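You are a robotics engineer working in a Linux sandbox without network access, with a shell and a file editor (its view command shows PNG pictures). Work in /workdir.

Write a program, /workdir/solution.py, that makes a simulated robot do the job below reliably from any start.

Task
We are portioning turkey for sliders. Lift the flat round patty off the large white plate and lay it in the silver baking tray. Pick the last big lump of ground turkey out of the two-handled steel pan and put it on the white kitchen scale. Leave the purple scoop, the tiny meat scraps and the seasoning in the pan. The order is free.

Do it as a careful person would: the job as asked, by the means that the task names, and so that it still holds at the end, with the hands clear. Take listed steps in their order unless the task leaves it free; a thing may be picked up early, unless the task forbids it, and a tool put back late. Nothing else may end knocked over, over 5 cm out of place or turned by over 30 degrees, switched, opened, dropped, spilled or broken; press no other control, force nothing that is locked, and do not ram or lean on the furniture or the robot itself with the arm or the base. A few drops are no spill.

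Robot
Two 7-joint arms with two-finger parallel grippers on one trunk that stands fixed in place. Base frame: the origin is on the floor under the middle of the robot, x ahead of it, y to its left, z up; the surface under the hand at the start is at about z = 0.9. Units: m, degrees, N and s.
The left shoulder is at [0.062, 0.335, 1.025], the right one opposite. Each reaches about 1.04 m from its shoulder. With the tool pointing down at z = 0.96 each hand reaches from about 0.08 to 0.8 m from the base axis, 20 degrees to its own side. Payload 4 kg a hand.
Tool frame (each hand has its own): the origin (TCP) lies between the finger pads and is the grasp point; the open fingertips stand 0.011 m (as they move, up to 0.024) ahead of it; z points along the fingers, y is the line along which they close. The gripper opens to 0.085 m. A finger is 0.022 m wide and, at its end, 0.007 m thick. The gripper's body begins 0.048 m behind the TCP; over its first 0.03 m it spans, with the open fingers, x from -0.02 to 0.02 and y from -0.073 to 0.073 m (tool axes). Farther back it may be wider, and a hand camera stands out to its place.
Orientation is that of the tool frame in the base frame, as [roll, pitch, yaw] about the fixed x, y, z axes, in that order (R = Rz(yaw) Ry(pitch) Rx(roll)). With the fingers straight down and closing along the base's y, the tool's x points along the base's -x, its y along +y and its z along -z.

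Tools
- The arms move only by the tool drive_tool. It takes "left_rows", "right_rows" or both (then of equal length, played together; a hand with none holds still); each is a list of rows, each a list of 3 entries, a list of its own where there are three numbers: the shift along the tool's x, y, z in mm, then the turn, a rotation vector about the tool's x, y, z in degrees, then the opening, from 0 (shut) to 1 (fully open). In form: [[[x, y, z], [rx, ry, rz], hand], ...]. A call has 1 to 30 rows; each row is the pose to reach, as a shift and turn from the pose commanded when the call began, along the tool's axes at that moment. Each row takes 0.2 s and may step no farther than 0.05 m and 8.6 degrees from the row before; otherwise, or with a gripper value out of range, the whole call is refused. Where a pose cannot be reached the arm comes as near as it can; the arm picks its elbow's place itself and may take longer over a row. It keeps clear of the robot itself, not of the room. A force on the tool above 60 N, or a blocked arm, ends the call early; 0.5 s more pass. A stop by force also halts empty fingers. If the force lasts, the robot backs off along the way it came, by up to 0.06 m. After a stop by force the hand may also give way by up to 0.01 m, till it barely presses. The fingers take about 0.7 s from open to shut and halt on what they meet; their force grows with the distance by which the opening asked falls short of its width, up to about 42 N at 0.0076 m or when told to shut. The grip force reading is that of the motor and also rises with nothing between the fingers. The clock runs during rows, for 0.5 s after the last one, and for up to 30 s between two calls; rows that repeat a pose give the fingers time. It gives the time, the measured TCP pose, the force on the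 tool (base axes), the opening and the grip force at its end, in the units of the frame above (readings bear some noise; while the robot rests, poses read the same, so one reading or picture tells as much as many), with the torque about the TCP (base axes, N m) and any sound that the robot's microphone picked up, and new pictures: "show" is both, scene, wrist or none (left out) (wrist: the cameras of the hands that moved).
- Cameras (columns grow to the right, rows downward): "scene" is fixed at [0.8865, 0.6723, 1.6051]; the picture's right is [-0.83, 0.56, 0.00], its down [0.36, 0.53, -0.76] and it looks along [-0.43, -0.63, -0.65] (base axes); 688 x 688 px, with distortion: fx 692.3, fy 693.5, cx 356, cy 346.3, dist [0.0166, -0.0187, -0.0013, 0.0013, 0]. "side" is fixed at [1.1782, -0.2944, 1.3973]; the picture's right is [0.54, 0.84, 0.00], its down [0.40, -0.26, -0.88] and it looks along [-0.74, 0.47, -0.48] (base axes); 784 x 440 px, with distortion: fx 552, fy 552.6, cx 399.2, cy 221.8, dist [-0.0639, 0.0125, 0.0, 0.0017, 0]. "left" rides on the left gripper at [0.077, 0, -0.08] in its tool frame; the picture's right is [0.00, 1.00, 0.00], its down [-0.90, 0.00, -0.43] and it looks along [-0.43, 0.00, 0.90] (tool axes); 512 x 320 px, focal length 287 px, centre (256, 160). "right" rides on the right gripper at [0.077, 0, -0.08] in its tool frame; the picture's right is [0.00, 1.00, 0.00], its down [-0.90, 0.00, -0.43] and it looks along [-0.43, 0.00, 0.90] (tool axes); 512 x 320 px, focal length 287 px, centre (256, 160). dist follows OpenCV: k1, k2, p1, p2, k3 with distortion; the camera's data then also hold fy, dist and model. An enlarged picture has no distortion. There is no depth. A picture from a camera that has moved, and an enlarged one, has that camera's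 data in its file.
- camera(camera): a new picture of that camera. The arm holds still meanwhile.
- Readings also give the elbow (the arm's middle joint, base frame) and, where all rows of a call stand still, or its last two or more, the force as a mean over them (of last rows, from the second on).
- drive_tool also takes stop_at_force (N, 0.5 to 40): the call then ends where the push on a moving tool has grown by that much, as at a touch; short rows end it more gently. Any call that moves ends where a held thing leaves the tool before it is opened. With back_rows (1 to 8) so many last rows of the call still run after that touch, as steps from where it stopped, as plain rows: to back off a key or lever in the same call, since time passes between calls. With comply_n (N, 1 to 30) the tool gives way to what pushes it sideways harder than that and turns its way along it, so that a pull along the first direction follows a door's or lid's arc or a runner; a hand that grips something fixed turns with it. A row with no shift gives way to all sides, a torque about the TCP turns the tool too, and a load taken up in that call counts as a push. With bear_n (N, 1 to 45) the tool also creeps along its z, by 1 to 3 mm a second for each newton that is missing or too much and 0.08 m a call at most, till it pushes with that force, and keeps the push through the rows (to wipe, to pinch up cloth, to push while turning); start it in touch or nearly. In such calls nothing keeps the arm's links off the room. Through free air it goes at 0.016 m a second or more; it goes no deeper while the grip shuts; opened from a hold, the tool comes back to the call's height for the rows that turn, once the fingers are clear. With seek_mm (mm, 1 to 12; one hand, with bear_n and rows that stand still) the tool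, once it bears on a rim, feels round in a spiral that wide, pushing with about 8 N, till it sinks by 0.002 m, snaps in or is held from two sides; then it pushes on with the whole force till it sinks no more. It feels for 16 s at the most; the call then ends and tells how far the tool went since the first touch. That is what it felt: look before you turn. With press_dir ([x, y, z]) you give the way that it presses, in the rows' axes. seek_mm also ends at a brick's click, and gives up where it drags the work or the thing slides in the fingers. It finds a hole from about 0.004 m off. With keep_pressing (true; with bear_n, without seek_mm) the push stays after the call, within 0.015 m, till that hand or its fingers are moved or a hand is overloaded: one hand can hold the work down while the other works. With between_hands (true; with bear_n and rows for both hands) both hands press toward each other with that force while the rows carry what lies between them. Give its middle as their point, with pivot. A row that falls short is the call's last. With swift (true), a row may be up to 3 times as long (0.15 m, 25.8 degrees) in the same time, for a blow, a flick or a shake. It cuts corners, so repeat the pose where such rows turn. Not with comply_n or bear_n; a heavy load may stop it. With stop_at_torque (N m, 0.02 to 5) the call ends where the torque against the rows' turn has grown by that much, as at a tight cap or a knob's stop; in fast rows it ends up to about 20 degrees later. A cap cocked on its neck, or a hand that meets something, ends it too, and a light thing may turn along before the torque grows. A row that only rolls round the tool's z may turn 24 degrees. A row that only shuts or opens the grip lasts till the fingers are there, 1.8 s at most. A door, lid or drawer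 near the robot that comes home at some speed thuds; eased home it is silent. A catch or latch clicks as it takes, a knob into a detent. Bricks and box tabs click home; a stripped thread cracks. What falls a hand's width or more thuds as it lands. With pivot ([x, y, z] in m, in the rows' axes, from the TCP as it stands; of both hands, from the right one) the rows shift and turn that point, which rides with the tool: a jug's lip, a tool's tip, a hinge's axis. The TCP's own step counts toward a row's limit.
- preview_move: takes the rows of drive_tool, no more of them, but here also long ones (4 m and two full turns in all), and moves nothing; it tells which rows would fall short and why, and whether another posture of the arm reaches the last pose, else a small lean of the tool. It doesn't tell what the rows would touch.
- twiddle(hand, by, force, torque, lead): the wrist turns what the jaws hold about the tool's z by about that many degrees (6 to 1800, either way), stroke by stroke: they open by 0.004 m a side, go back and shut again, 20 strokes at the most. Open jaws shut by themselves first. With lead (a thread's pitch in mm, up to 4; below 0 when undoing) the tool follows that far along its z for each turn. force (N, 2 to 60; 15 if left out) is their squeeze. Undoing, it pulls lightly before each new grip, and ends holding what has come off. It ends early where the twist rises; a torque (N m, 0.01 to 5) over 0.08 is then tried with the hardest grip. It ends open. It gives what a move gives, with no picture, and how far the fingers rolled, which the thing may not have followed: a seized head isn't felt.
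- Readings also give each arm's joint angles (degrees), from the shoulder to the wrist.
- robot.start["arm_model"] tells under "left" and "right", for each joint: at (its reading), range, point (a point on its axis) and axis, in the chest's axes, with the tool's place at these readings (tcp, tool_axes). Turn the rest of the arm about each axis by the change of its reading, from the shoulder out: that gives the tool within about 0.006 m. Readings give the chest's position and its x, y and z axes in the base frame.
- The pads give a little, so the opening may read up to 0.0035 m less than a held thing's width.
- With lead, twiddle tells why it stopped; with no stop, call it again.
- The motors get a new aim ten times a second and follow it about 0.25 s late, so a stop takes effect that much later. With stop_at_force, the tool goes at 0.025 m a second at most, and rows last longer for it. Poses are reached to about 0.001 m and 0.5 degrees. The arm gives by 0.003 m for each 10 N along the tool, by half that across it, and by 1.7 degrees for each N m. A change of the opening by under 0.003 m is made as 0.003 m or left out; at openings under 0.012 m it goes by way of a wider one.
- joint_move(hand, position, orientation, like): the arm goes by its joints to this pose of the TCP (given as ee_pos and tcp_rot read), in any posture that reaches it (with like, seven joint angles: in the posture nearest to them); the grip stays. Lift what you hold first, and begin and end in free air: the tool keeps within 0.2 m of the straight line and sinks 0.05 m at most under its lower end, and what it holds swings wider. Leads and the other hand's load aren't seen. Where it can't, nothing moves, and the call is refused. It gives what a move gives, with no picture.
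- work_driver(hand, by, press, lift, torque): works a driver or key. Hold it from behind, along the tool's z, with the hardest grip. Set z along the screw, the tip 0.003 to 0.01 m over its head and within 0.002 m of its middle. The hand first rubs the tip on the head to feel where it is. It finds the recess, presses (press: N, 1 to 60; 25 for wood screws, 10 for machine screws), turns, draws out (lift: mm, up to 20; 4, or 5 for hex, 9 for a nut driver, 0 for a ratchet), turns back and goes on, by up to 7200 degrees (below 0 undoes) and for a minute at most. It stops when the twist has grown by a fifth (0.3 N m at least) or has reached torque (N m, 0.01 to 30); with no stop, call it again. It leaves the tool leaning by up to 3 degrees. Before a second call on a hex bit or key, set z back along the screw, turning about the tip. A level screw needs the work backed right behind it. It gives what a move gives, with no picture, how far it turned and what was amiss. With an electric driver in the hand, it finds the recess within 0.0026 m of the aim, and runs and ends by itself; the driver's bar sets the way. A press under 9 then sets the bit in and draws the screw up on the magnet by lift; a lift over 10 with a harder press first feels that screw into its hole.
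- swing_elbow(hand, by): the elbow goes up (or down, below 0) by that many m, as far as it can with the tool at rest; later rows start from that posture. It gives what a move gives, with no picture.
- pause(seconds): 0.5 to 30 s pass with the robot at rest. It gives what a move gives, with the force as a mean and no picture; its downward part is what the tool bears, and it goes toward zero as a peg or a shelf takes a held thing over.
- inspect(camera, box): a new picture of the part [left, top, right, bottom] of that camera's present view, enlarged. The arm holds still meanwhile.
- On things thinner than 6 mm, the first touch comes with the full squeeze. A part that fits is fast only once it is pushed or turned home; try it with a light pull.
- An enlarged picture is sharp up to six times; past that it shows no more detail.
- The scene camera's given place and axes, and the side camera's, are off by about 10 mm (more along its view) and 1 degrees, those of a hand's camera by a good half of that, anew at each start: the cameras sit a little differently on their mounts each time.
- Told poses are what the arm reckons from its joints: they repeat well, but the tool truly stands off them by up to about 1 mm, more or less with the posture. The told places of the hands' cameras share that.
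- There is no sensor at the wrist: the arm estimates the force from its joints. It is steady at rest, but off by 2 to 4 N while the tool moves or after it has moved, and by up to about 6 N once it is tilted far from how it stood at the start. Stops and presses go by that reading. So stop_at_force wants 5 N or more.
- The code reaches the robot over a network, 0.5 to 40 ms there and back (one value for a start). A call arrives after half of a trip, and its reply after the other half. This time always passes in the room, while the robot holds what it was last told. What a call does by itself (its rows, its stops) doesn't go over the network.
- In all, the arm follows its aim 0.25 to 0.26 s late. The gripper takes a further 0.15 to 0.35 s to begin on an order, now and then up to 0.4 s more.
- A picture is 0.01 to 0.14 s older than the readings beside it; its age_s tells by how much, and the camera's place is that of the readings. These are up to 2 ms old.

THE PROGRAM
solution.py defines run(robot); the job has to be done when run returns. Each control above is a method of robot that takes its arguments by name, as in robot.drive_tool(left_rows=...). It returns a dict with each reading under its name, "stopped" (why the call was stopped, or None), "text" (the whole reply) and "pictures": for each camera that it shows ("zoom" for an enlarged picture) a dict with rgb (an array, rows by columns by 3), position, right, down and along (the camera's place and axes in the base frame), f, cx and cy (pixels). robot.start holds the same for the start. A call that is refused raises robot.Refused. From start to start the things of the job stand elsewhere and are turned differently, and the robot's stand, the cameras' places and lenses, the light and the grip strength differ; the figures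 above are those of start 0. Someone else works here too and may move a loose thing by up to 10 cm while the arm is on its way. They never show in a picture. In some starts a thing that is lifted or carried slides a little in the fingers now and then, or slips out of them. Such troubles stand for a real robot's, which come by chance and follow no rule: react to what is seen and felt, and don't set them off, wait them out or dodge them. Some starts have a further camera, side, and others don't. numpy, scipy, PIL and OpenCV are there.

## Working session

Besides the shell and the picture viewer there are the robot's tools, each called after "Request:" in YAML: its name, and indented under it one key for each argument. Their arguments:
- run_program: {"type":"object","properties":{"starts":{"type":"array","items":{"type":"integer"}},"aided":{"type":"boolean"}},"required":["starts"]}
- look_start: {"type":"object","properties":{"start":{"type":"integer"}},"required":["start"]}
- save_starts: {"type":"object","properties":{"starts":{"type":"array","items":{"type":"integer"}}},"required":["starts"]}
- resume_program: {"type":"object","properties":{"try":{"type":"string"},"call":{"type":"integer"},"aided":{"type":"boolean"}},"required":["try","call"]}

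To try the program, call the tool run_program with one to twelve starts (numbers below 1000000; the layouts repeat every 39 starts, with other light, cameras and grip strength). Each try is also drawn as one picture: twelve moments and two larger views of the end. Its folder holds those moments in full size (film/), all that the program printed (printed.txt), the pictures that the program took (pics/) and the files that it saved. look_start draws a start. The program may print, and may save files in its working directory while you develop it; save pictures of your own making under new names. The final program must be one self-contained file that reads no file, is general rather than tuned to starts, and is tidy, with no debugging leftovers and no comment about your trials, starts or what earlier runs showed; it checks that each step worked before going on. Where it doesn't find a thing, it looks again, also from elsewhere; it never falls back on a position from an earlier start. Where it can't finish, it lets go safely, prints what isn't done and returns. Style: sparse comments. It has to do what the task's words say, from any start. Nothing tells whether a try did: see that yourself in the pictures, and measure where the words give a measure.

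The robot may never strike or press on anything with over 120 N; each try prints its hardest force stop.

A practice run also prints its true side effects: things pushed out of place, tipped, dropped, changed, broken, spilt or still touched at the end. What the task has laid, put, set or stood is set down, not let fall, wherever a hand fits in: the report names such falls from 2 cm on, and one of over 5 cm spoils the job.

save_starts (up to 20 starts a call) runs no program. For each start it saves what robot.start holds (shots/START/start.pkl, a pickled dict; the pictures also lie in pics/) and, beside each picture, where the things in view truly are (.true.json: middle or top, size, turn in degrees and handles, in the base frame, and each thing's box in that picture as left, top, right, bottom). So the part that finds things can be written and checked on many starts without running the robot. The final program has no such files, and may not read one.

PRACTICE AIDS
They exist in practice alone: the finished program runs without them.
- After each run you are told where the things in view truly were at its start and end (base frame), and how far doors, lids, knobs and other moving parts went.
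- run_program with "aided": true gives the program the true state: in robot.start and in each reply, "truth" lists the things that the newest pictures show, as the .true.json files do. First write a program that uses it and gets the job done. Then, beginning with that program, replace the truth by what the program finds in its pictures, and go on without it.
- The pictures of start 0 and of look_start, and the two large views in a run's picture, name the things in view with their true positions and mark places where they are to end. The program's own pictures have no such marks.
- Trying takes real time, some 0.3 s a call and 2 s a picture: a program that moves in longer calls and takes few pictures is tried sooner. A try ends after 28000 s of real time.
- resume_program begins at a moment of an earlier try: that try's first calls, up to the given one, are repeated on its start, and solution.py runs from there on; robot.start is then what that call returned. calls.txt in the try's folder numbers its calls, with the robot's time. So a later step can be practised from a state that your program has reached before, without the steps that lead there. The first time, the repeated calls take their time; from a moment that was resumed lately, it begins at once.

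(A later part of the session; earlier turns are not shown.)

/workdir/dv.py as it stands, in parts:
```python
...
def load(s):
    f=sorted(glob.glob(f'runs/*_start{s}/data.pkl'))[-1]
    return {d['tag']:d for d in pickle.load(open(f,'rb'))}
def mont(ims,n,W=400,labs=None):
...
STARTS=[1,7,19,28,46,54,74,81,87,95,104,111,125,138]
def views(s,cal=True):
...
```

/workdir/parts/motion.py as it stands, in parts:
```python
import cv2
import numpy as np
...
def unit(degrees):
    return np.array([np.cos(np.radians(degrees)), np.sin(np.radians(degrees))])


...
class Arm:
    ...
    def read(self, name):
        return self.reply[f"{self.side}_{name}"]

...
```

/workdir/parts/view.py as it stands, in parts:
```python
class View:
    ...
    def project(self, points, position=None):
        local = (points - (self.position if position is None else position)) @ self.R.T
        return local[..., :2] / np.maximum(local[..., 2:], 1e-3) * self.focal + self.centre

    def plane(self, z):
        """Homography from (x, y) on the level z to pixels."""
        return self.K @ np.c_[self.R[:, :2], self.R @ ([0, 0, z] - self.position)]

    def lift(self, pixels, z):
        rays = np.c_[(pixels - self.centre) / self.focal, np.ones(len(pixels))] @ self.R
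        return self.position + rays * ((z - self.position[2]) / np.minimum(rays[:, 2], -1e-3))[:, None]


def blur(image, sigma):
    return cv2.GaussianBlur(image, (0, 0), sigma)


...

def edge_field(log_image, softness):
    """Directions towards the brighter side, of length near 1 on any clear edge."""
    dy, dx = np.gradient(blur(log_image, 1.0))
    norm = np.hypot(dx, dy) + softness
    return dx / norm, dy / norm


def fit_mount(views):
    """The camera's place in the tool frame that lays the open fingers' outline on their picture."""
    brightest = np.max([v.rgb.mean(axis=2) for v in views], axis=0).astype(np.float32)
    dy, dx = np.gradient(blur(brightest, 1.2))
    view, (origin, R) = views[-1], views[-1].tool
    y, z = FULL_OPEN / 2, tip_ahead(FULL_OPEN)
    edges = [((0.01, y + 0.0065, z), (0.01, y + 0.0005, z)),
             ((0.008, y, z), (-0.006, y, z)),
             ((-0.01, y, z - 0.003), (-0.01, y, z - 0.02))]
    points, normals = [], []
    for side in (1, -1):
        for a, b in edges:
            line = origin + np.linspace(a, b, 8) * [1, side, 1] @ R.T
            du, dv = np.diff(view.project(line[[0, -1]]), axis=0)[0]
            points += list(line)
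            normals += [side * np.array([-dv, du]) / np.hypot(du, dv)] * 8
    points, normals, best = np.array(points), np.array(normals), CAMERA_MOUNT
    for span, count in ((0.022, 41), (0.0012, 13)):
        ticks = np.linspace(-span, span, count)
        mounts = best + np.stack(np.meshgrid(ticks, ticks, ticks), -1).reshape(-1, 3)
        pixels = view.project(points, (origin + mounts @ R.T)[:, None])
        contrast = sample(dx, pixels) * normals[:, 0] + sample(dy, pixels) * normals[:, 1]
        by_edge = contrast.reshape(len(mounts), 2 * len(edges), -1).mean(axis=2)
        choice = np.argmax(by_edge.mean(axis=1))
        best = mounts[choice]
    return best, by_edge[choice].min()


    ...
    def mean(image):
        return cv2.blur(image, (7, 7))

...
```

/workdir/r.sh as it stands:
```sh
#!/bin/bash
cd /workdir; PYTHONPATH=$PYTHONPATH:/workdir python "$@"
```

View /tmp/m.png

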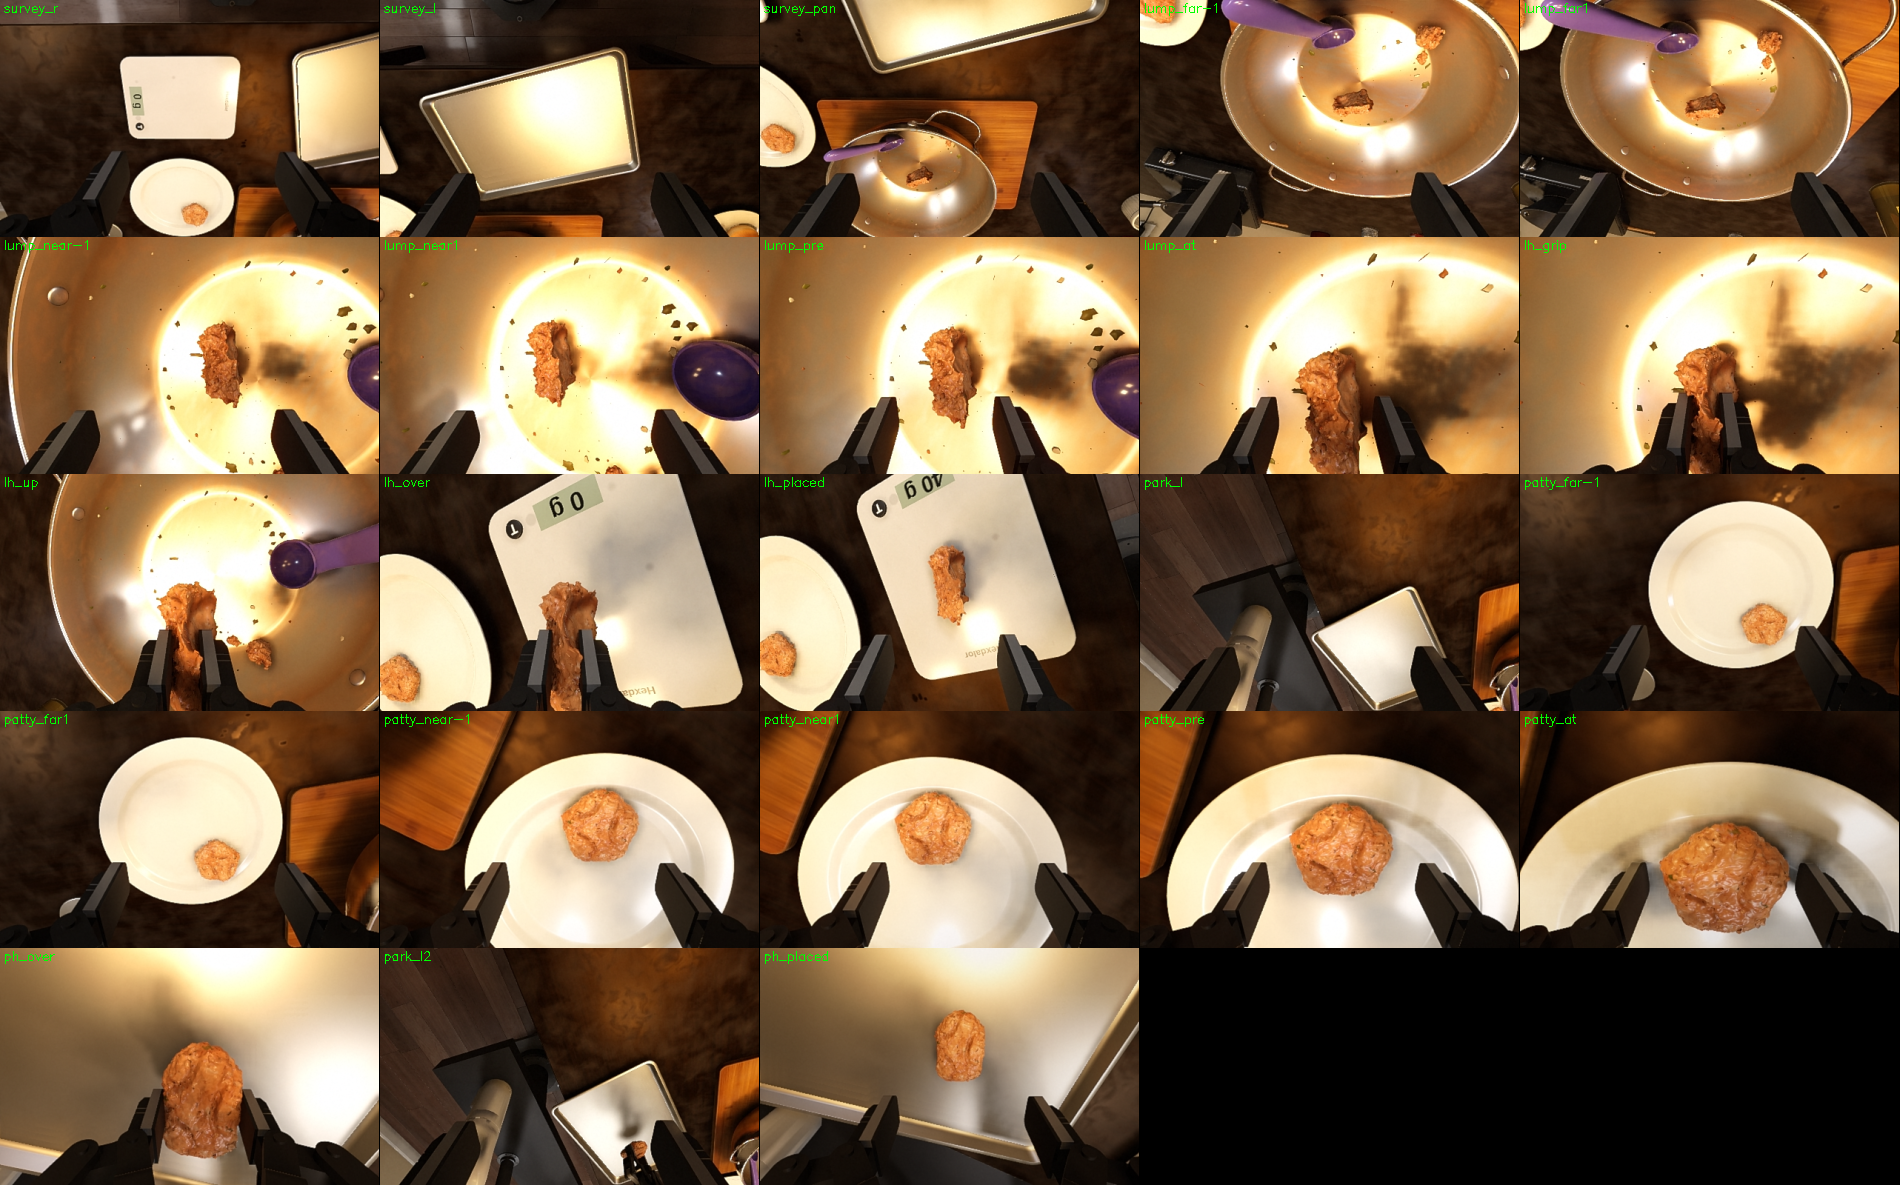

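```bash
cd /workdir && cat > parts/find.py <<'E'


def meat_colour(view):
    red, green, blue = (blur(view.rgb.astype(np.float32), 1.2) + 2).transpose(2, 0, 1)
    hue = (green - blue) / np.maximum(red - blue, 1)
    yellowest = np.interp(red, [225, 250], [0.56, 0.8])
    return (red > 55) & (red - blue > 0.42 * red) & (hue > 0.2) & (hue < yellowest)


def roughness(view):
    """Fine texture in its weakest direction, so that edges and wood grain do not count."""
    dy, dx = np.gradient(blur(view.log, 0.7) - blur(view.log, 2.5))
    xx, xy, yy = blur(dx * dx, 3), blur(dx * dy, 3), blur(dy * dy, 3)
    return np.sqrt(np.maximum((xx + yy) / 2 - np.hypot((xx - yy) / 2, xy), 0))


def meat_mask(view):
    mask = meat_colour(view) & (roughness(view) > 0.006)
    return ndimage.binary_opening(mask, iterations=2)
E
cat > /tmp/a.py <<'E'
from dv import *
import sys
tags=sys.argv[1].split(',')
ims=[];labs=[]
for s in [int(x) for x in sys.argv[2].split(',')]:
    V=views(s)
    for t in tags:
        v=V[t]; m=meat_mask(v); im=v.rgb.copy()
        e=m&~ndimage.binary_erosion(m,iterations=1); im[m]=im[m]*0.6+np.array([0,60,100]); im[e]=(0,255,255)
        ims.append(im); labs.append(f'{s} {t}')
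mont(ims,len(tags),320,labs)
E
./r.sh /tmp/a.py lump_far1,lump_near1,lh_over,lh_placed,patty_far1,ph_over 1,7,19,28,54,74,81
```

```text
(no output)
```

View /tmp/m.png

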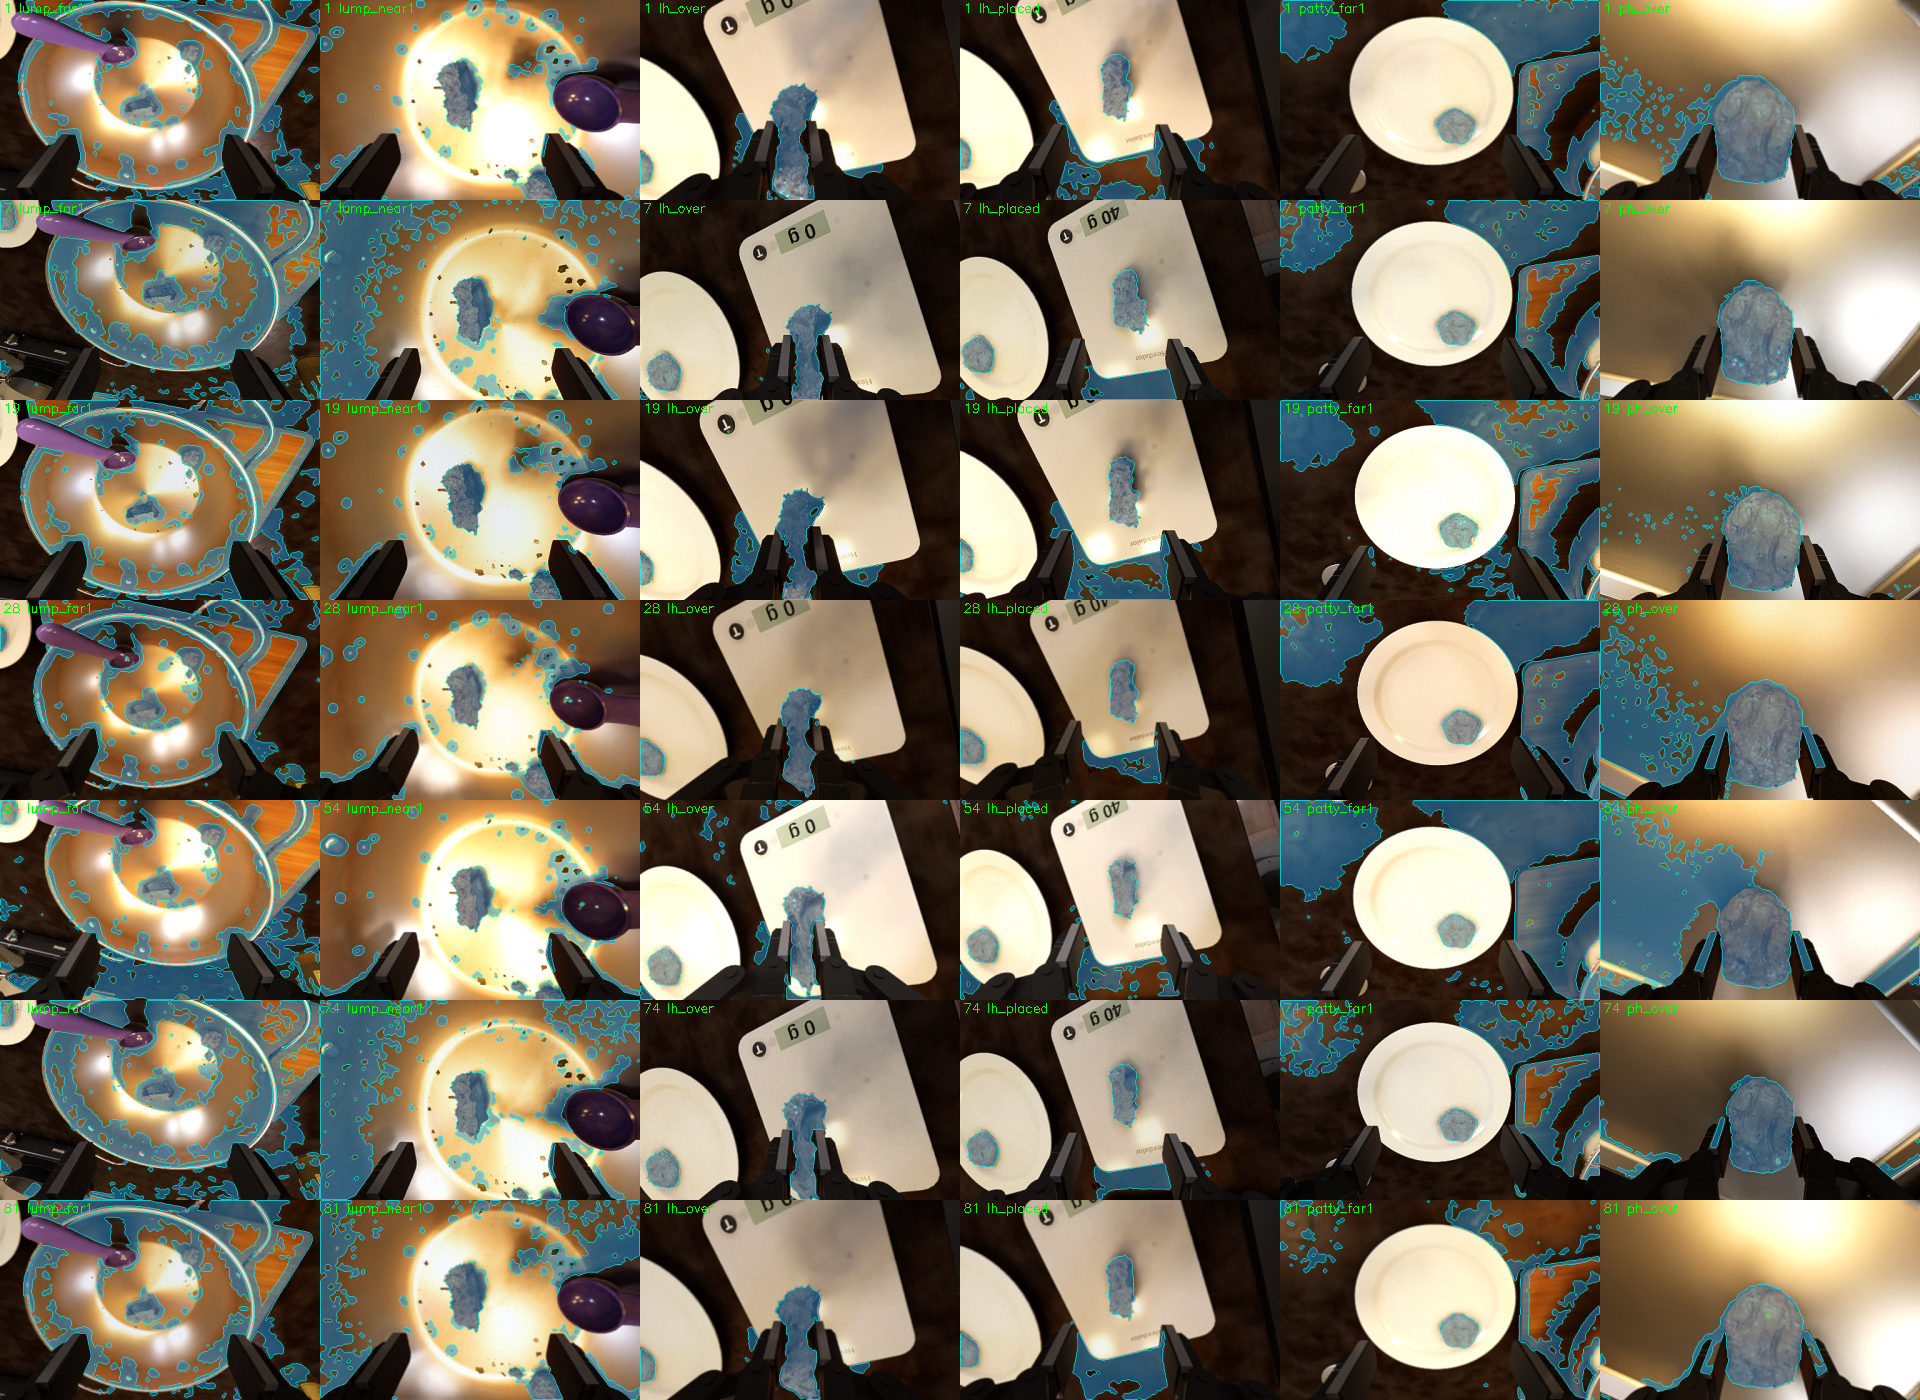

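```bash
cd /workdir && cat > /tmp/a.py <<'E'
from dv import *
import sys
def rough2(v):
    g=v.rgb.astype(np.float32).mean(axis=2)
    dy, dx = np.gradient(blur(g, 0.9) - blur(g, 2.5))
    xx, xy, yy = blur(dx * dx, 3), blur(dx * dy, 3), blur(dy * dy, 3)
    return np.sqrt(np.maximum((xx + yy) / 2 - np.hypot((xx - yy) / 2, xy), 0))
tags=sys.argv[1].split(',')
ims=[];labs=[]
for s in [int(x) for x in sys.argv[2].split(',')]:
    V=views(s)
    for t in tags:
        v=V[t]; r=rough2(v)*meat_colour(v)
        ims.append(cv2.applyColorMap(np.clip(r*100,0,255).astype(np.uint8),cv2.COLORMAP_JET)[:,:,::-1]); labs.append(f'{s} {t}')
mont(ims,len(tags),320,labs)
E
./r.sh /tmp/a.py lump_far1,lump_near1,lh_over,patty_far1,patty_near1,ph_over 1,7,19,28,54,74
```

```text
(no output)
```

View /tmp/m.png

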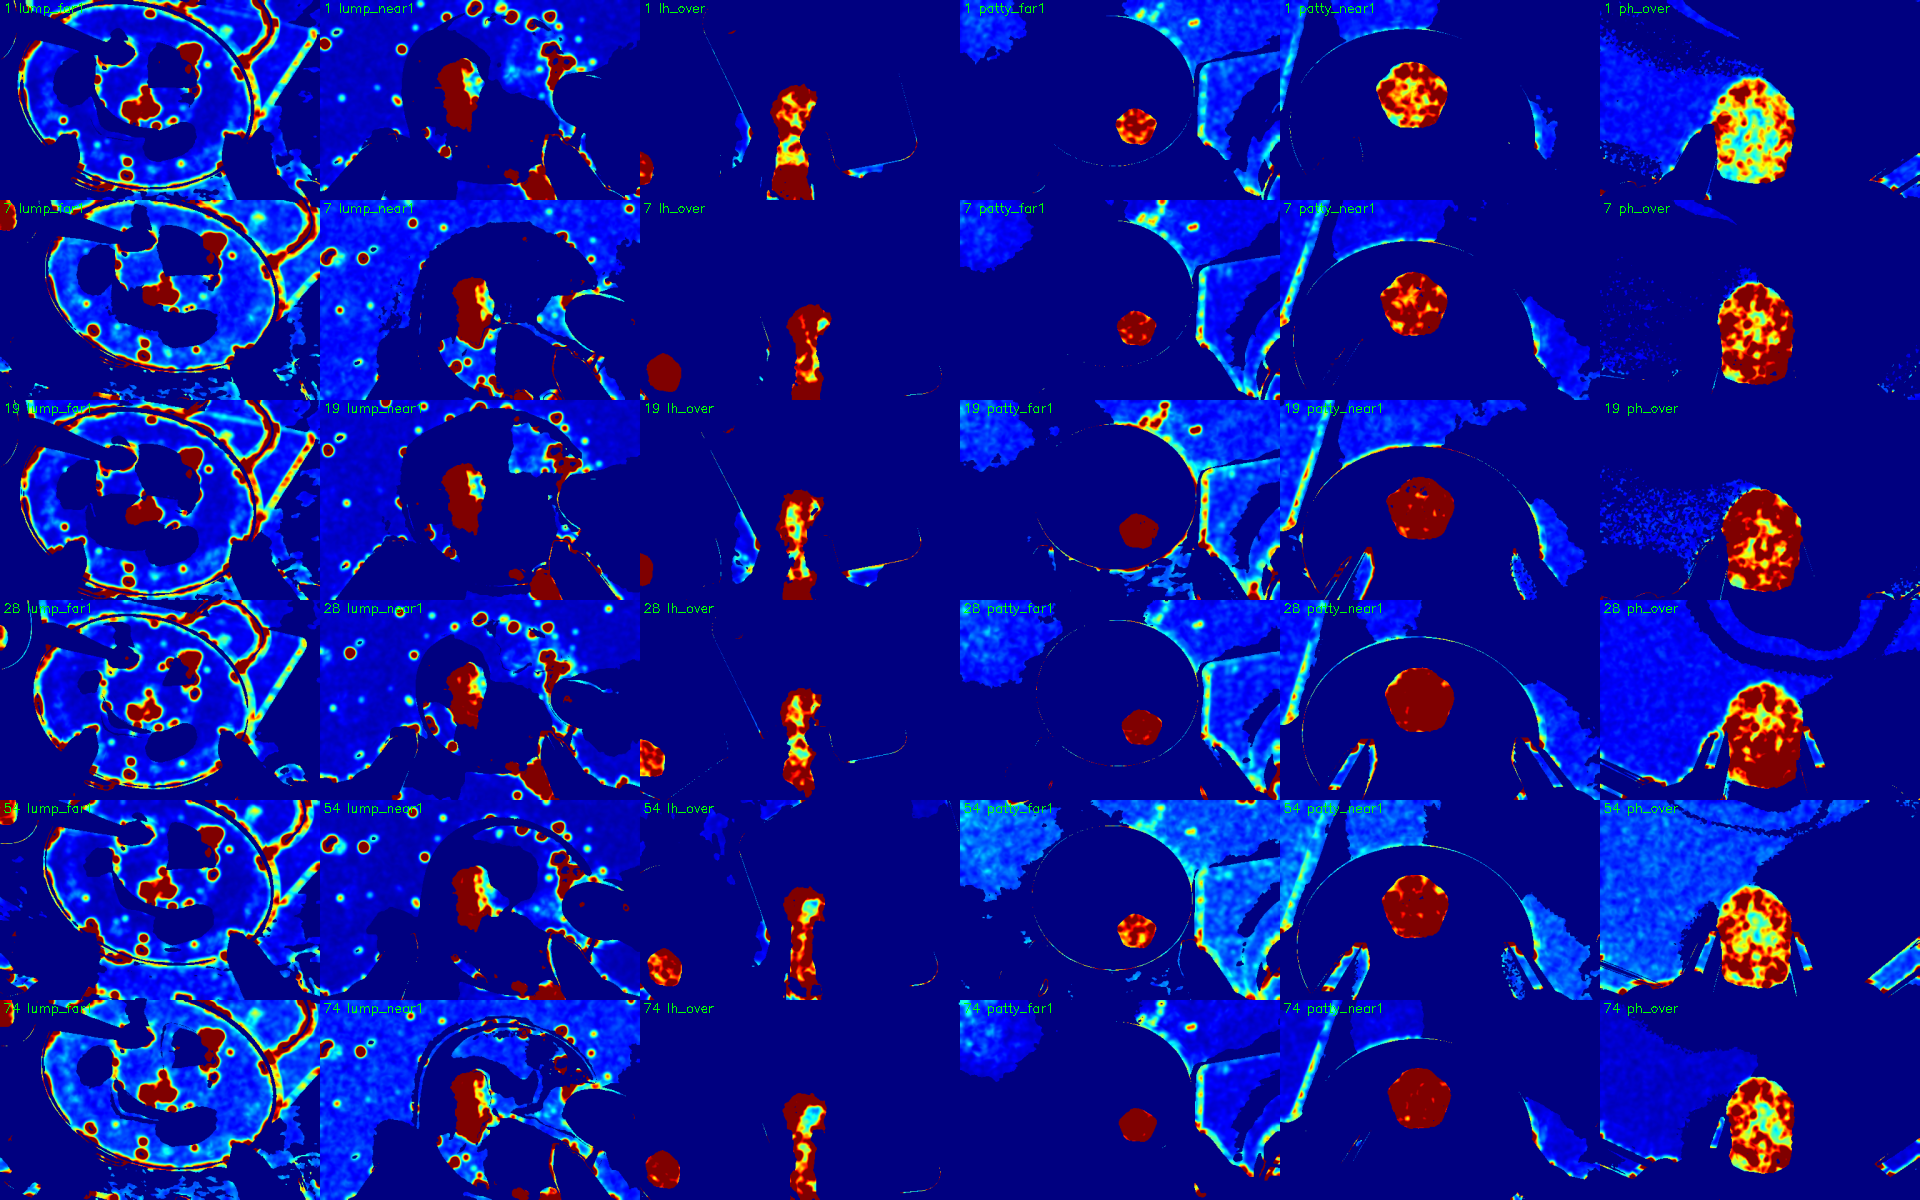

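```bash
cd /workdir && cat > /tmp/a.py <<'E'
import json,glob,numpy as np,collections
S=collections.defaultdict(list)
for s in range(39):
    seen={}
    for f in glob.glob(f'shots/{s}/pics/*.true.json'):
        t=json.load(open(f)); t=t['things'] if isinstance(t,dict) else t
        for x in t: seen[x['name']]=x
    for n,x in seen.items(): S[n].append(x)
for n,l in S.items():
    print(n,len(l),{k:v for k,v in l[0].items() if k not in('name','box')})
    for k in ('size','centre'):
        a=np.array([x[k] for x in l if k in x]); 
        if len(a): print('   ',k,a.min(0),a.max(0))
E
./r.sh /tmp/a.py
```

```text
turkey patty 39 {'centre': [0.745, -0.102, 0.915], 'corners': [[0.777, -0.092, 0.914], [0.737, -0.068, 0.916], [0.711, -0.106, 0.916], [0.754, -0.132, 0.909]], 'top_z': 0.926}
    centre [ 0.645 -0.202  0.915] [ 0.745 -0.102  0.915]
baking tray 39 {'centre': [0.441, 0.227, 0.909], 'size': [0.39, 0.27, 0.018], 'yaw': -89.0, 'tilt': 0, 'foot_top_z': [0.9, 0.918]}
    size [0.39  0.27  0.018] [0.39  0.27  0.018]
    centre [0.301 0.131 0.909] [0.461 0.384 0.909]
ground turkey lump 39 {'centre': [0.833, 0.197, 0.936], 'corners': [[0.855, 0.179, 0.931], [0.834, 0.227, 0.93], [0.809, 0.214, 0.954], [0.847, 0.169, 0.931]], 'top_z': 0.958}
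    centre [0.733 0.097 0.936] [0.833 0.198 0.936]
kitchen scale pan 39 {'top': [0.43, -0.112, 0.918], 'size': [0.146, 0.14], 'yaw': 0.0}
    size [0.146 0.14 ] [0.146 0.14 ]
kitchen scale tare button 39 {'centre': [0.485, -0.216, 0.919], 'handles': [[0.485, -0.216, 0.921]], 'moves': 'slides', 'axis': [0.0, 0.0, -1.0], 'now': -0.0, 'shut_open': [0.0, 0.002]}
    centre [ 0.385 -0.316  0.919] [ 0.485 -0.216  0.919]
kitchen scale 39 {'centre': [0.43, -0.13, 0.909], 'size': [0.17, 0.22, 0.018], 'yaw': 0.0, 'tilt': 0, 'foot_top_z': [0.9, 0.918]}
    size [0.17  0.22  0.018] [0.17  0.22  0.018]
    centre [ 0.33  -0.23   0.909] [ 0.43  -0.13   0.909]
white patty plate 38 {'centre': [0.69, -0.134, 0.912], 'size': [0.254, 0.254, 0.023], 'yaw': -90.0, 'tilt': 0, 'foot_top_z': [0.9, 0.923]}
    size [0.254 0.254 0.023] [0.254 0.254 0.023]
    centre [ 0.59  -0.234  0.912] [ 0.69  -0.133  0.912]
purple portion scoop 39 {'centre': [0.704, 0.127, 0.984], 'size': [0.164, 0.049, 0.026], 'yaw': 45.0, 'tilt': 54, 'foot_top_z': [0.909, 1.059]}
    size [0.164 0.049 0.026] [0.164 0.049 0.026]
    centre [0.604 0.027 0.984] [0.704 0.127 0.984]
ground turkey scrap 33 {'centre': [0.694, 0.213, 0.923], 'corners': [[0.701, 0.217, 0.925], [0.691, 0.22, 0.923], [0.685, 0.212, 0.925], [0.695, 0.208, 0.924]], 'top_z': 0.928}
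    centre [0.644 0.156 0.923] [0.744 0.263 0.935]
steel mixing pan 20 {'centre': [0.751, 0.15, 0.969], 'size': [0.308, 0.371, 0.106], 'yaw': -90.0, 'tilt': 0, 'foot_top_z': [0.916, 1.022], 'handles': [[0.926, 0.068, 1.016], [0.577, 0.237, 1.018]]}
    size [0.308 0.371 0.106] [0.308 0.371 0.106]
    centre [0.701 0.1   0.969] [0.801 0.2   0.969]
parsley leaf 21 {'centre': [0.809, 0.156, 0.92], 'size': [0.008, 0.013, 0.001], 'yaw': -90.0, 'tilt': 0, 'foot_top_z': [0.92, 0.921]}
    size [0.006 0.006 0.001] [0.012 0.014 0.001]
    centre [0.632 0.029 0.92 ] [0.809 0.288 0.92 ]
bamboo chopping board 9 {'centre': [0.756, 0.171, 0.908], 'size': [0.43, 0.31, 0.016], 'yaw': -90.0, 'tilt': 0, 'foot_top_z': [0.9, 0.916]}
    size [0.43  0.31  0.016] [0.43  0.31  0.016]
    centre [0.706 0.121 0.908] [0.756 0.221 0.908]
onion bit 5 {'centre': [0.654, 0.1, 0.921], 'size': [0.007, 0.006, 0.002], 'yaw': -90.0, 'tilt': 0, 'foot_top_z': [0.92, 0.922]}
    size [0.007 0.006 0.002] [0.007 0.006 0.002]
    centre [0.654 0.05  0.921] [0.754 0.15  0.921]
patty press 1 {'centre': [0.735, -0.405, 0.937], 'size': [0.098, 0.098, 0.075], 'yaw': -90.0, 'tilt': 0, 'foot_top_z': [0.9, 0.975]}
    size [0.098 0.098 0.075] [0.098 0.098 0.075]
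    centre [ 0.735 -0.405  0.937] [ 0.735 -0.405  0.937]
```

```bash
cd /workdir && python - <<'E'
s=open('parts/view.py').read()
a=s.index('def edge_field'); b=s.index('def fit_mount')
s=s[:a]+s[b:]
open('parts/view.py','w').write(s)
E
cat > parts/find.py <<'E'


@dataclass
class Vessel:
    """A round or oblong thing on the counter: its make, and its place once it has been seen."""
    name: str
    length: float
    width: float
    rim: float
    floor: float
    floor_radius: float = None
    centre: np.ndarray = None
    yaw: float = 0.0

    def outline(self, yaw):
        """Points along the rim, about the centre, and their inward normals."""
        if self.floor_radius:
            outward = unit(np.arange(0, 360, 4)).T
            return outward * self.length / 2, -outward
        points, normals = [], []
        for quarter, (depth, side) in enumerate([(self.length, self.width), (self.width, self.length)] * 2):
            out, along = unit(yaw + 90 * quarter), unit(yaw + 90 * quarter + 90)
            for offset in np.linspace(0.015 - side / 2, side / 2 - 0.015, 20):
                points.append(out * depth / 2 + along * offset)
                normals.append(-out)
        return np.array(points), np.array(normals)

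    def match(self, view, near, span, yaws):
        """The best fit of the rim to the picture's edges: its score (0 to 1), centre and yaw."""
        free, margin = int(span / CELL), int(np.hypot(self.length, self.width) / 2 / CELL) + 1
        size, corner = 2 * (free + margin) + 1, near[:2] - (free + margin) * CELL
        warp = view.plane(self.rim) @ [[CELL, 0, corner[0]], [0, CELL, corner[1]], [0, 0, 1]]
        whiteness = blur(np.log(view.rgb[..., 2].astype(np.float32) + 25), 1.0)
        plan = cv2.warpPerspective(whiteness, warp, (size, size), borderValue=np.nan,
                                   flags=cv2.INTER_LINEAR | cv2.WARP_INVERSE_MAP)
        dy, dx = np.nan_to_num(np.gradient(blur(plan, 0.8)))
        edges = blur(np.dstack([dx, dy]) / (np.hypot(dx, dy) + 0.04)[..., None], 1.0).transpose(2, 0, 1).copy()
        best, count = (0.0, near[:2], 0.0), 2 * free + 1
        for yaw in [0.0] if self.floor_radius else yaws:
            points, normals = self.outline(yaw)
            score = np.zeros((count, count), np.float32)
            for (i, j), (nx, ny) in zip(np.rint(points / CELL).astype(int) + margin, normals.astype(np.float32)):
                score += nx * edges[0, j:j + count, i:i + count] + ny * edges[1, j:j + count, i:i + count]
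            j, i = np.unravel_index(score.argmax(), score.shape)
            if score[j, i] / len(points) > best[0]:
                best = score[j, i] / len(points), near[:2] + (np.array([i, j]) - free) * CELL, yaw
        return best


def meat_mask(view):
    """Pink to brown, and rough in all directions, unlike edges, wood grain and steel."""
    red, green, blue = (blur(view.rgb.astype(np.float32), 1.2) + 2).transpose(2, 0, 1)
    hue = (green - blue) / np.maximum(red - blue, 1)
    colour = (red > 45) & (red - blue > 0.42 * red) & (hue > 0.2) & (hue < np.interp(red, [225, 250], [0.58, 0.85]))
    grey = view.rgb.astype(np.float32).mean(axis=2)
    dy, dx = np.gradient(blur(grey, 0.9) - blur(grey, 2.5))
    xx, xy, yy = blur(dx * dx, 3), blur(dx * dy, 3), blur(dy * dy, 3)
    rough = (xx + yy) / 2 - np.hypot((xx - yy) / 2, xy) > 0.8
    return ndimage.binary_opening(colour & rough, iterations=2)
E
sed -i 's/^import cv2$/from dataclasses import dataclass\n\nimport cv2/; s/^DOWN = .*/&\nCELL = 0.003/' parts/motion.py
cat >> dv.py <<'E'
def vessels():
    return dict(S=Vessel('scale',0.22,0.17,0.918,0.918),T=Vessel('tray',0.39,0.27,0.918,0.903),W=Vessel('plate',0.254,0.254,0.923,0.906,0.087),N=Vessel('pan',0.308,0.308,1.022,0.920,0.087))
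def tru(V,k,t='survey_pan'):
    T=V['lump_far1'].d['T']
    return T['L'][:2]+[-0.032,0.003] if k=='N' else V['ph_placed'].d['T'][k][:2]
E
cat > /tmp/a.py <<'E'
from dv import *
import time
R={}
for s in STARTS:
    V=views(s,cal=False); Z=vessels()
    for t in ('survey_r','survey_l','survey_pan','lump_far1','patty_far1','park_l'):
        v=V[t]; c=v.lift(v.centre[None],0.92)[0]
        for k,z in Z.items():
            t0=time.time(); sc,p,yaw=z.match(v,c,0.35,np.arange(0,180,4)); e=p-tru(V,k)
            R.setdefault((t,k),[]).append((sc,*e,time.time()-t0))
for k,r in R.items():
    r=np.array(r); ok=np.hypot(r[:,1],r[:,2])<0.025
    print(k,'ok',ok.sum(),np.round([r[ok,0].min(),r[ok,0].max()],2) if ok.any() else '', (np.round(r[ok,1:3].mean(0)*1000),np.round(r[ok,1:3].std(0)*1000)) if ok.any() else '','false max',round(r[~ok,0].max(),2) if (~ok).any() else '','t',round(r[:,3].mean(),2))
E
./r.sh /tmp/a.py
```

```text
('survey_r', 'S') ok 14 [0.59 0.88] (array([1., 2.]), array([5., 5.])) false max  t 0.36
('survey_r', 'T') ok 2 [0.35 0.42] (array([-1., -5.]), array([6., 1.])) false max 0.38 t 0.36
('survey_r', 'W') ok 14 [0.66 0.9 ] (array([-1.,  3.]), array([7., 5.])) false max  t 0.01
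('survey_r', 'N') ok 0   false max 0.26 t 0.02
('survey_l', 'S') ok 0   false max 0.63 t 0.35
('survey_l', 'T') ok 13 [0.45 0.72] (array([ 3., -3.]), array([5., 6.])) false max 0.4 t 0.41
('survey_l', 'W') ok 0   false max 0.48 t 0.02
('survey_l', 'N') ok 0   false max 0.34 t 0.02
('survey_pan', 'S') ok 0   false max 0.48 t 0.38
('survey_pan', 'T') ok 1 [0.32 0.32] (array([1., 3.]), array([0., 0.])) false max 0.38 t 0.39
('survey_pan', 'W') ok 8 [0.41 0.58] (array([-3.,  5.]), array([4., 8.])) false max 0.44 t 0.02
('survey_pan', 'N') ok 14 [0.27 0.56] (array([-3., -0.]), array([6., 4.])) false max  t 0.02
('lump_far1', 'S') ok 0   false max 0.51 t 0.36
('lump_far1', 'T') ok 0   false max 0.39 t 0.39
('lump_far1', 'W') ok 0   false max 0.4 t 0.02
('lump_far1', 'N') ok 12 [0.24 0.54] (array([-2., -0.]), array([10.,  7.])) false max 0.34 t 0.02
('patty_far1', 'S') ok 0   false max 0.37 t 0.36
('patty_far1', 'T') ok 0   false max 0.23 t 0.41
('patty_far1', 'W') ok 14 [0.54 0.89] (array([0., 2.]), array([4., 5.])) false max  t 0.02
('patty_far1', 'N') ok 0   false max 0.16 t 0.02
('park_l', 'S') ok 0   false max 0.56 t 0.4
('park_l', 'T') ok 11 [0.31 0.62] (array([ 2., -0.]), array([9., 4.])) false max 0.41 t 0.4
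('park_l', 'W') ok 0   false max 0.45 t 0.02
('park_l', 'N') ok 0   false max 0.34 t 0.02
```

```bash
cd /workdir && python - <<'E'
s=open('parts/find.py').read()
a=s.index('    def outline'); b=s.index('def meat_mask')
s=s[:a]+'''    def outline(self, yaw):
        """Points along the four quarters of the rim, about the centre, and their outward bearings."""
        if self.floor_radius:
            outward = np.arange(80) * 4.5
            return unit(outward).T * self.length / 2, outward
        outward = np.repeat(yaw + np.arange(4) * 90.0, 20)
        depth = np.repeat([self.length, self.width] * 2, 20) / 2
        along = (np.repeat([self.width, self.length] * 2, 20) / 2 - 0.015) * np.tile(np.linspace(-1, 1, 20), 4)
        return (unit(outward) * depth + unit(outward + 90) * along).T, outward

    def match(self, view, near, span, yaws):
        """The best fit of the rim to the picture: centre, yaw and the share seen of each quarter."""
        free, margin = int(span / CELL), int(np.hypot(self.length, self.width) / 2 / CELL) + 1
        edges = view.edges(self.rim, near, free + margin)
        fits, count = [], 2 * free + 1
        for yaw in [0.0] if self.floor_radius else yaws:
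            points, outward = self.outline(yaw)
            cells = np.c_[np.rint(outward * len(edges) / 360) % len(edges), np.rint(points[:, ::-1] / CELL) + margin].astype(int)
            score = sum(edges[k, j:j + count, i:i + count] for k, j, i in cells)
            j, i = np.unravel_index(score.argmax(), score.shape)
            quarters = edges[tuple((cells + [0, j, i]).T)].reshape(4, -1).mean(axis=1)
            fits.append((near[:2] + (np.array([i, j]) - free) * CELL, yaw, quarters))
        return max(fits, key=lambda fit: fit[2].sum())


'''+s[b:]
open('parts/find.py','w').write(s)
s=open('parts/view.py').read()
s=s.replace('''

def blur(''','''
    def edges(self, z, middle, cells):
        """Plans of the level z about `middle`: for each of 24 bearings, where it turns darker that way."""
        corner = middle[:2] - cells * CELL
        warp = self.plane(z) @ [[CELL, 0, corner[0]], [0, CELL, corner[1]], [0, 0, 1]]
        whiteness = blur(np.log(self.rgb.astype(np.float32) @ np.float32(MIX) + 25), 0.8)
        plan = cv2.warpPerspective(whiteness, warp, (2 * cells + 1,) * 2, borderValue=np.nan,
                                   flags=cv2.INTER_LINEAR | cv2.WARP_INVERSE_MAP)
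        dy, dx = np.nan_to_num(np.gradient(blur(plan, 0.7)))
        slope = np.hypot(dx, dy) + 1e-6
        strength = slope ** 2 / (slope ** 2 + SOFT ** 2)
        facing = [np.maximum(-(dx * x + dy * y) / slope, 0) ** 8 for x, y in unit(np.arange(24) * 15).T.astype(np.float32)]
        return np.array([blur(cv2.dilate(share * strength, None), 0.8) for share in facing])


def blur(''',1)
open('parts/view.py','w').write(s)
E
cat > /tmp/a.py <<'E'
import dv
from dv import *
import time,sys
dv.MIX=eval(sys.argv[1]); dv.SOFT=float(sys.argv[2])
R={}
for s in STARTS:
    V=views(s,cal=False); Z=vessels()
    for t in ('survey_r','survey_l','survey_pan','lump_far1','patty_far1','park_l'):
        v=V[t]; c=v.lift(v.centre[None],0.92)[0]
        for k,z in Z.items():
            t0=time.time(); p,yaw,q=z.match(v,c,0.3,np.arange(0,180,4)); e=p-tru(V,k)
            R.setdefault((t,k),[]).append((q.mean(),*e,q.min(),time.time()-t0))
for k,r in R.items():
    r=np.array(r); ok=np.hypot(r[:,1],r[:,2])<0.025
    print(*k,'ok',ok.sum(),*((np.round([r[ok,0].min(),r[ok,0].max(),r[ok,3].min()],2),np.round(r[ok,1:3].std(0)*1000)) if ok.any() else ''),'| false',np.round(r[~ok][:,[0,3]].max(0),2) if (~ok).any() else '','t',round(r[:,4].mean(),2))
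E
(./r.sh /tmp/a.py [0.15,0.25,0.6] 0.05 > /tmp/o1 &  ./r.sh /tmp/a.py [0.33,0.33,0.33] 0.08 > /tmp/o2; wait); paste /tmp/o1 /tmp/o2 | column -t -s$'\t'
```

```text
bash: column: command not found
```

```bash
cat /tmp/o1; echo; cat /tmp/o2
```

```text
survey_r S ok 14 [0.69 0.98 0.  ] [4. 5.] | false  t 0.13
survey_r T ok 0 | false [0.45 0.1 ] t 0.15
survey_r W ok 14 [0.79 0.98 0.58] [8. 5.] | false  t 0.05
survey_r N ok 0 | false [0.33 0.19] t 0.07
survey_l S ok 0 | false [0.71 0.07] t 0.13
survey_l T ok 14 [0.69 0.91 0.27] [6. 6.] | false  t 0.15
survey_l W ok 0 | false [0.41 0.27] t 0.05
survey_l N ok 0 | false [0.42 0.25] t 0.06
survey_pan S ok 0 | false [0.57 0.19] t 0.12
survey_pan T ok 0 | false [0.54 0.13] t 0.14
survey_pan W ok 5 [0.58 0.66 0.  ] [4. 9.] | false [0.47 0.28] t 0.05
survey_pan N ok 14 [0.51 0.87 0.05] [5. 4.] | false  t 0.06
lump_far1 S ok 0 | false [0.54 0.17] t 0.12
lump_far1 T ok 0 | false [0.43 0.22] t 0.15
lump_far1 W ok 0 | false [0.4  0.26] t 0.05
lump_far1 N ok 13 [0.47 0.74 0.24] [9. 6.] | false [0.46 0.2 ] t 0.06
patty_far1 S ok 0 | false [0.39 0.08] t 0.12
patty_far1 T ok 0 | false [0.32 0.15] t 0.15
patty_far1 W ok 14 [0.85 0.99 0.68] [4. 5.] | false  t 0.05
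patty_far1 N ok 0 | false [0.22 0.07] t 0.07
park_l S ok 0 | false [0.7  0.07] t 0.12
park_l T ok 12 [0.43 0.84 0.  ] [5. 4.] | false [0.48 0.02] t 0.14
park_l W ok 0 | false [0.4  0.26] t 0.05
park_l N ok 0 | false [0.41 0.36] t 0.06

survey_r S ok 14 [0.67 0.96 0.  ] [4. 5.] | false  t 0.12
survey_r T ok 0 | false [0.4  0.05] t 0.14
survey_r W ok 14 [0.76 0.97 0.54] [8. 5.] | false  t 0.05
survey_r N ok 0 | false [0.28 0.07] t 0.06
survey_l S ok 0 | false [0.67 0.03] t 0.12
survey_l T ok 14 [0.63 0.88 0.24] [6. 6.] | false  t 0.14
survey_l W ok 0 | false [0.37 0.24] t 0.05
survey_l N ok 0 | false [0.35 0.21] t 0.06
survey_pan S ok 0 | false [0.53 0.13] t 0.12
survey_pan T ok 0 | false [0.5  0.05] t 0.14
survey_pan W ok 5 [0.57 0.65 0.  ] [3. 8.] | false [0.36 0.11] t 0.05
survey_pan N ok 14 [0.45 0.81 0.04] [5. 4.] | false  t 0.06
lump_far1 S ok 0 | false [0.5 0.1] t 0.12
lump_far1 T ok 0 | false [0.39 0.13] t 0.15
lump_far1 W ok 0 | false [0.33 0.13] t 0.05
lump_far1 N ok 13 [0.43 0.7  0.18] [9. 6.] | false [0.41 0.17] t 0.06
patty_far1 S ok 0 | false [0.36 0.01] t 0.12
patty_far1 T ok 0 | false [0.27 0.13] t 0.15
patty_far1 W ok 14 [0.81 0.98 0.64] [4. 5.] | false  t 0.05
patty_far1 N ok 0 | false [0.19 0.05] t 0.06
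park_l S ok 0 | false [0.66 0.01] t 0.12
park_l T ok 12 [0.42 0.79 0.  ] [5. 4.] | false [0.44 0.01] t 0.14
park_l W ok 0 | false [0.36 0.23] t 0.05
park_l N ok 0 | false [0.36 0.27] t 0.06
```

```bash
cd /workdir && sed -i 's/np.float32(MIX)/np.float32([0.15, 0.25, 0.6])/; s/SOFT \*\* 2/0.05 ** 2/' parts/view.py && cat > /tmp/a.py <<'E'
from dv import *
out=[]
for s in STARTS:
    V=views(s,cal=False); Z=vessels()
    for t,k in (('survey_r','S'),('survey_l','T'),('survey_pan','N'),('lump_far1','N')):
        v=V[t]; c=v.lift(v.centre[None],0.92)[0]; z=Z[k]
        p,yaw,q=z.match(v,c,0.3,np.arange(0,180,4)); im=v.rgb.copy()
        pts=z.outline(yaw)[0]+p
        for u in v.project(np.c_[pts,np.full(80,z.rim)]): cv2.circle(im,tuple(np.rint(u).astype(int).tolist()),2,(0,255,255),-1)
        out.append((t,q.mean(),im,f'{s} {np.round(q,2)}'))
sel=[]
for t in ('survey_r','survey_l','survey_pan','lump_far1'): sel+=sorted([o for o in out if o[0]==t],key=lambda o:o[1])[:3]
mont([o[2] for o in sel],3,512,[o[3] for o in sel])
E
./r.sh /tmp/a.py
```

```text
(no output)
```

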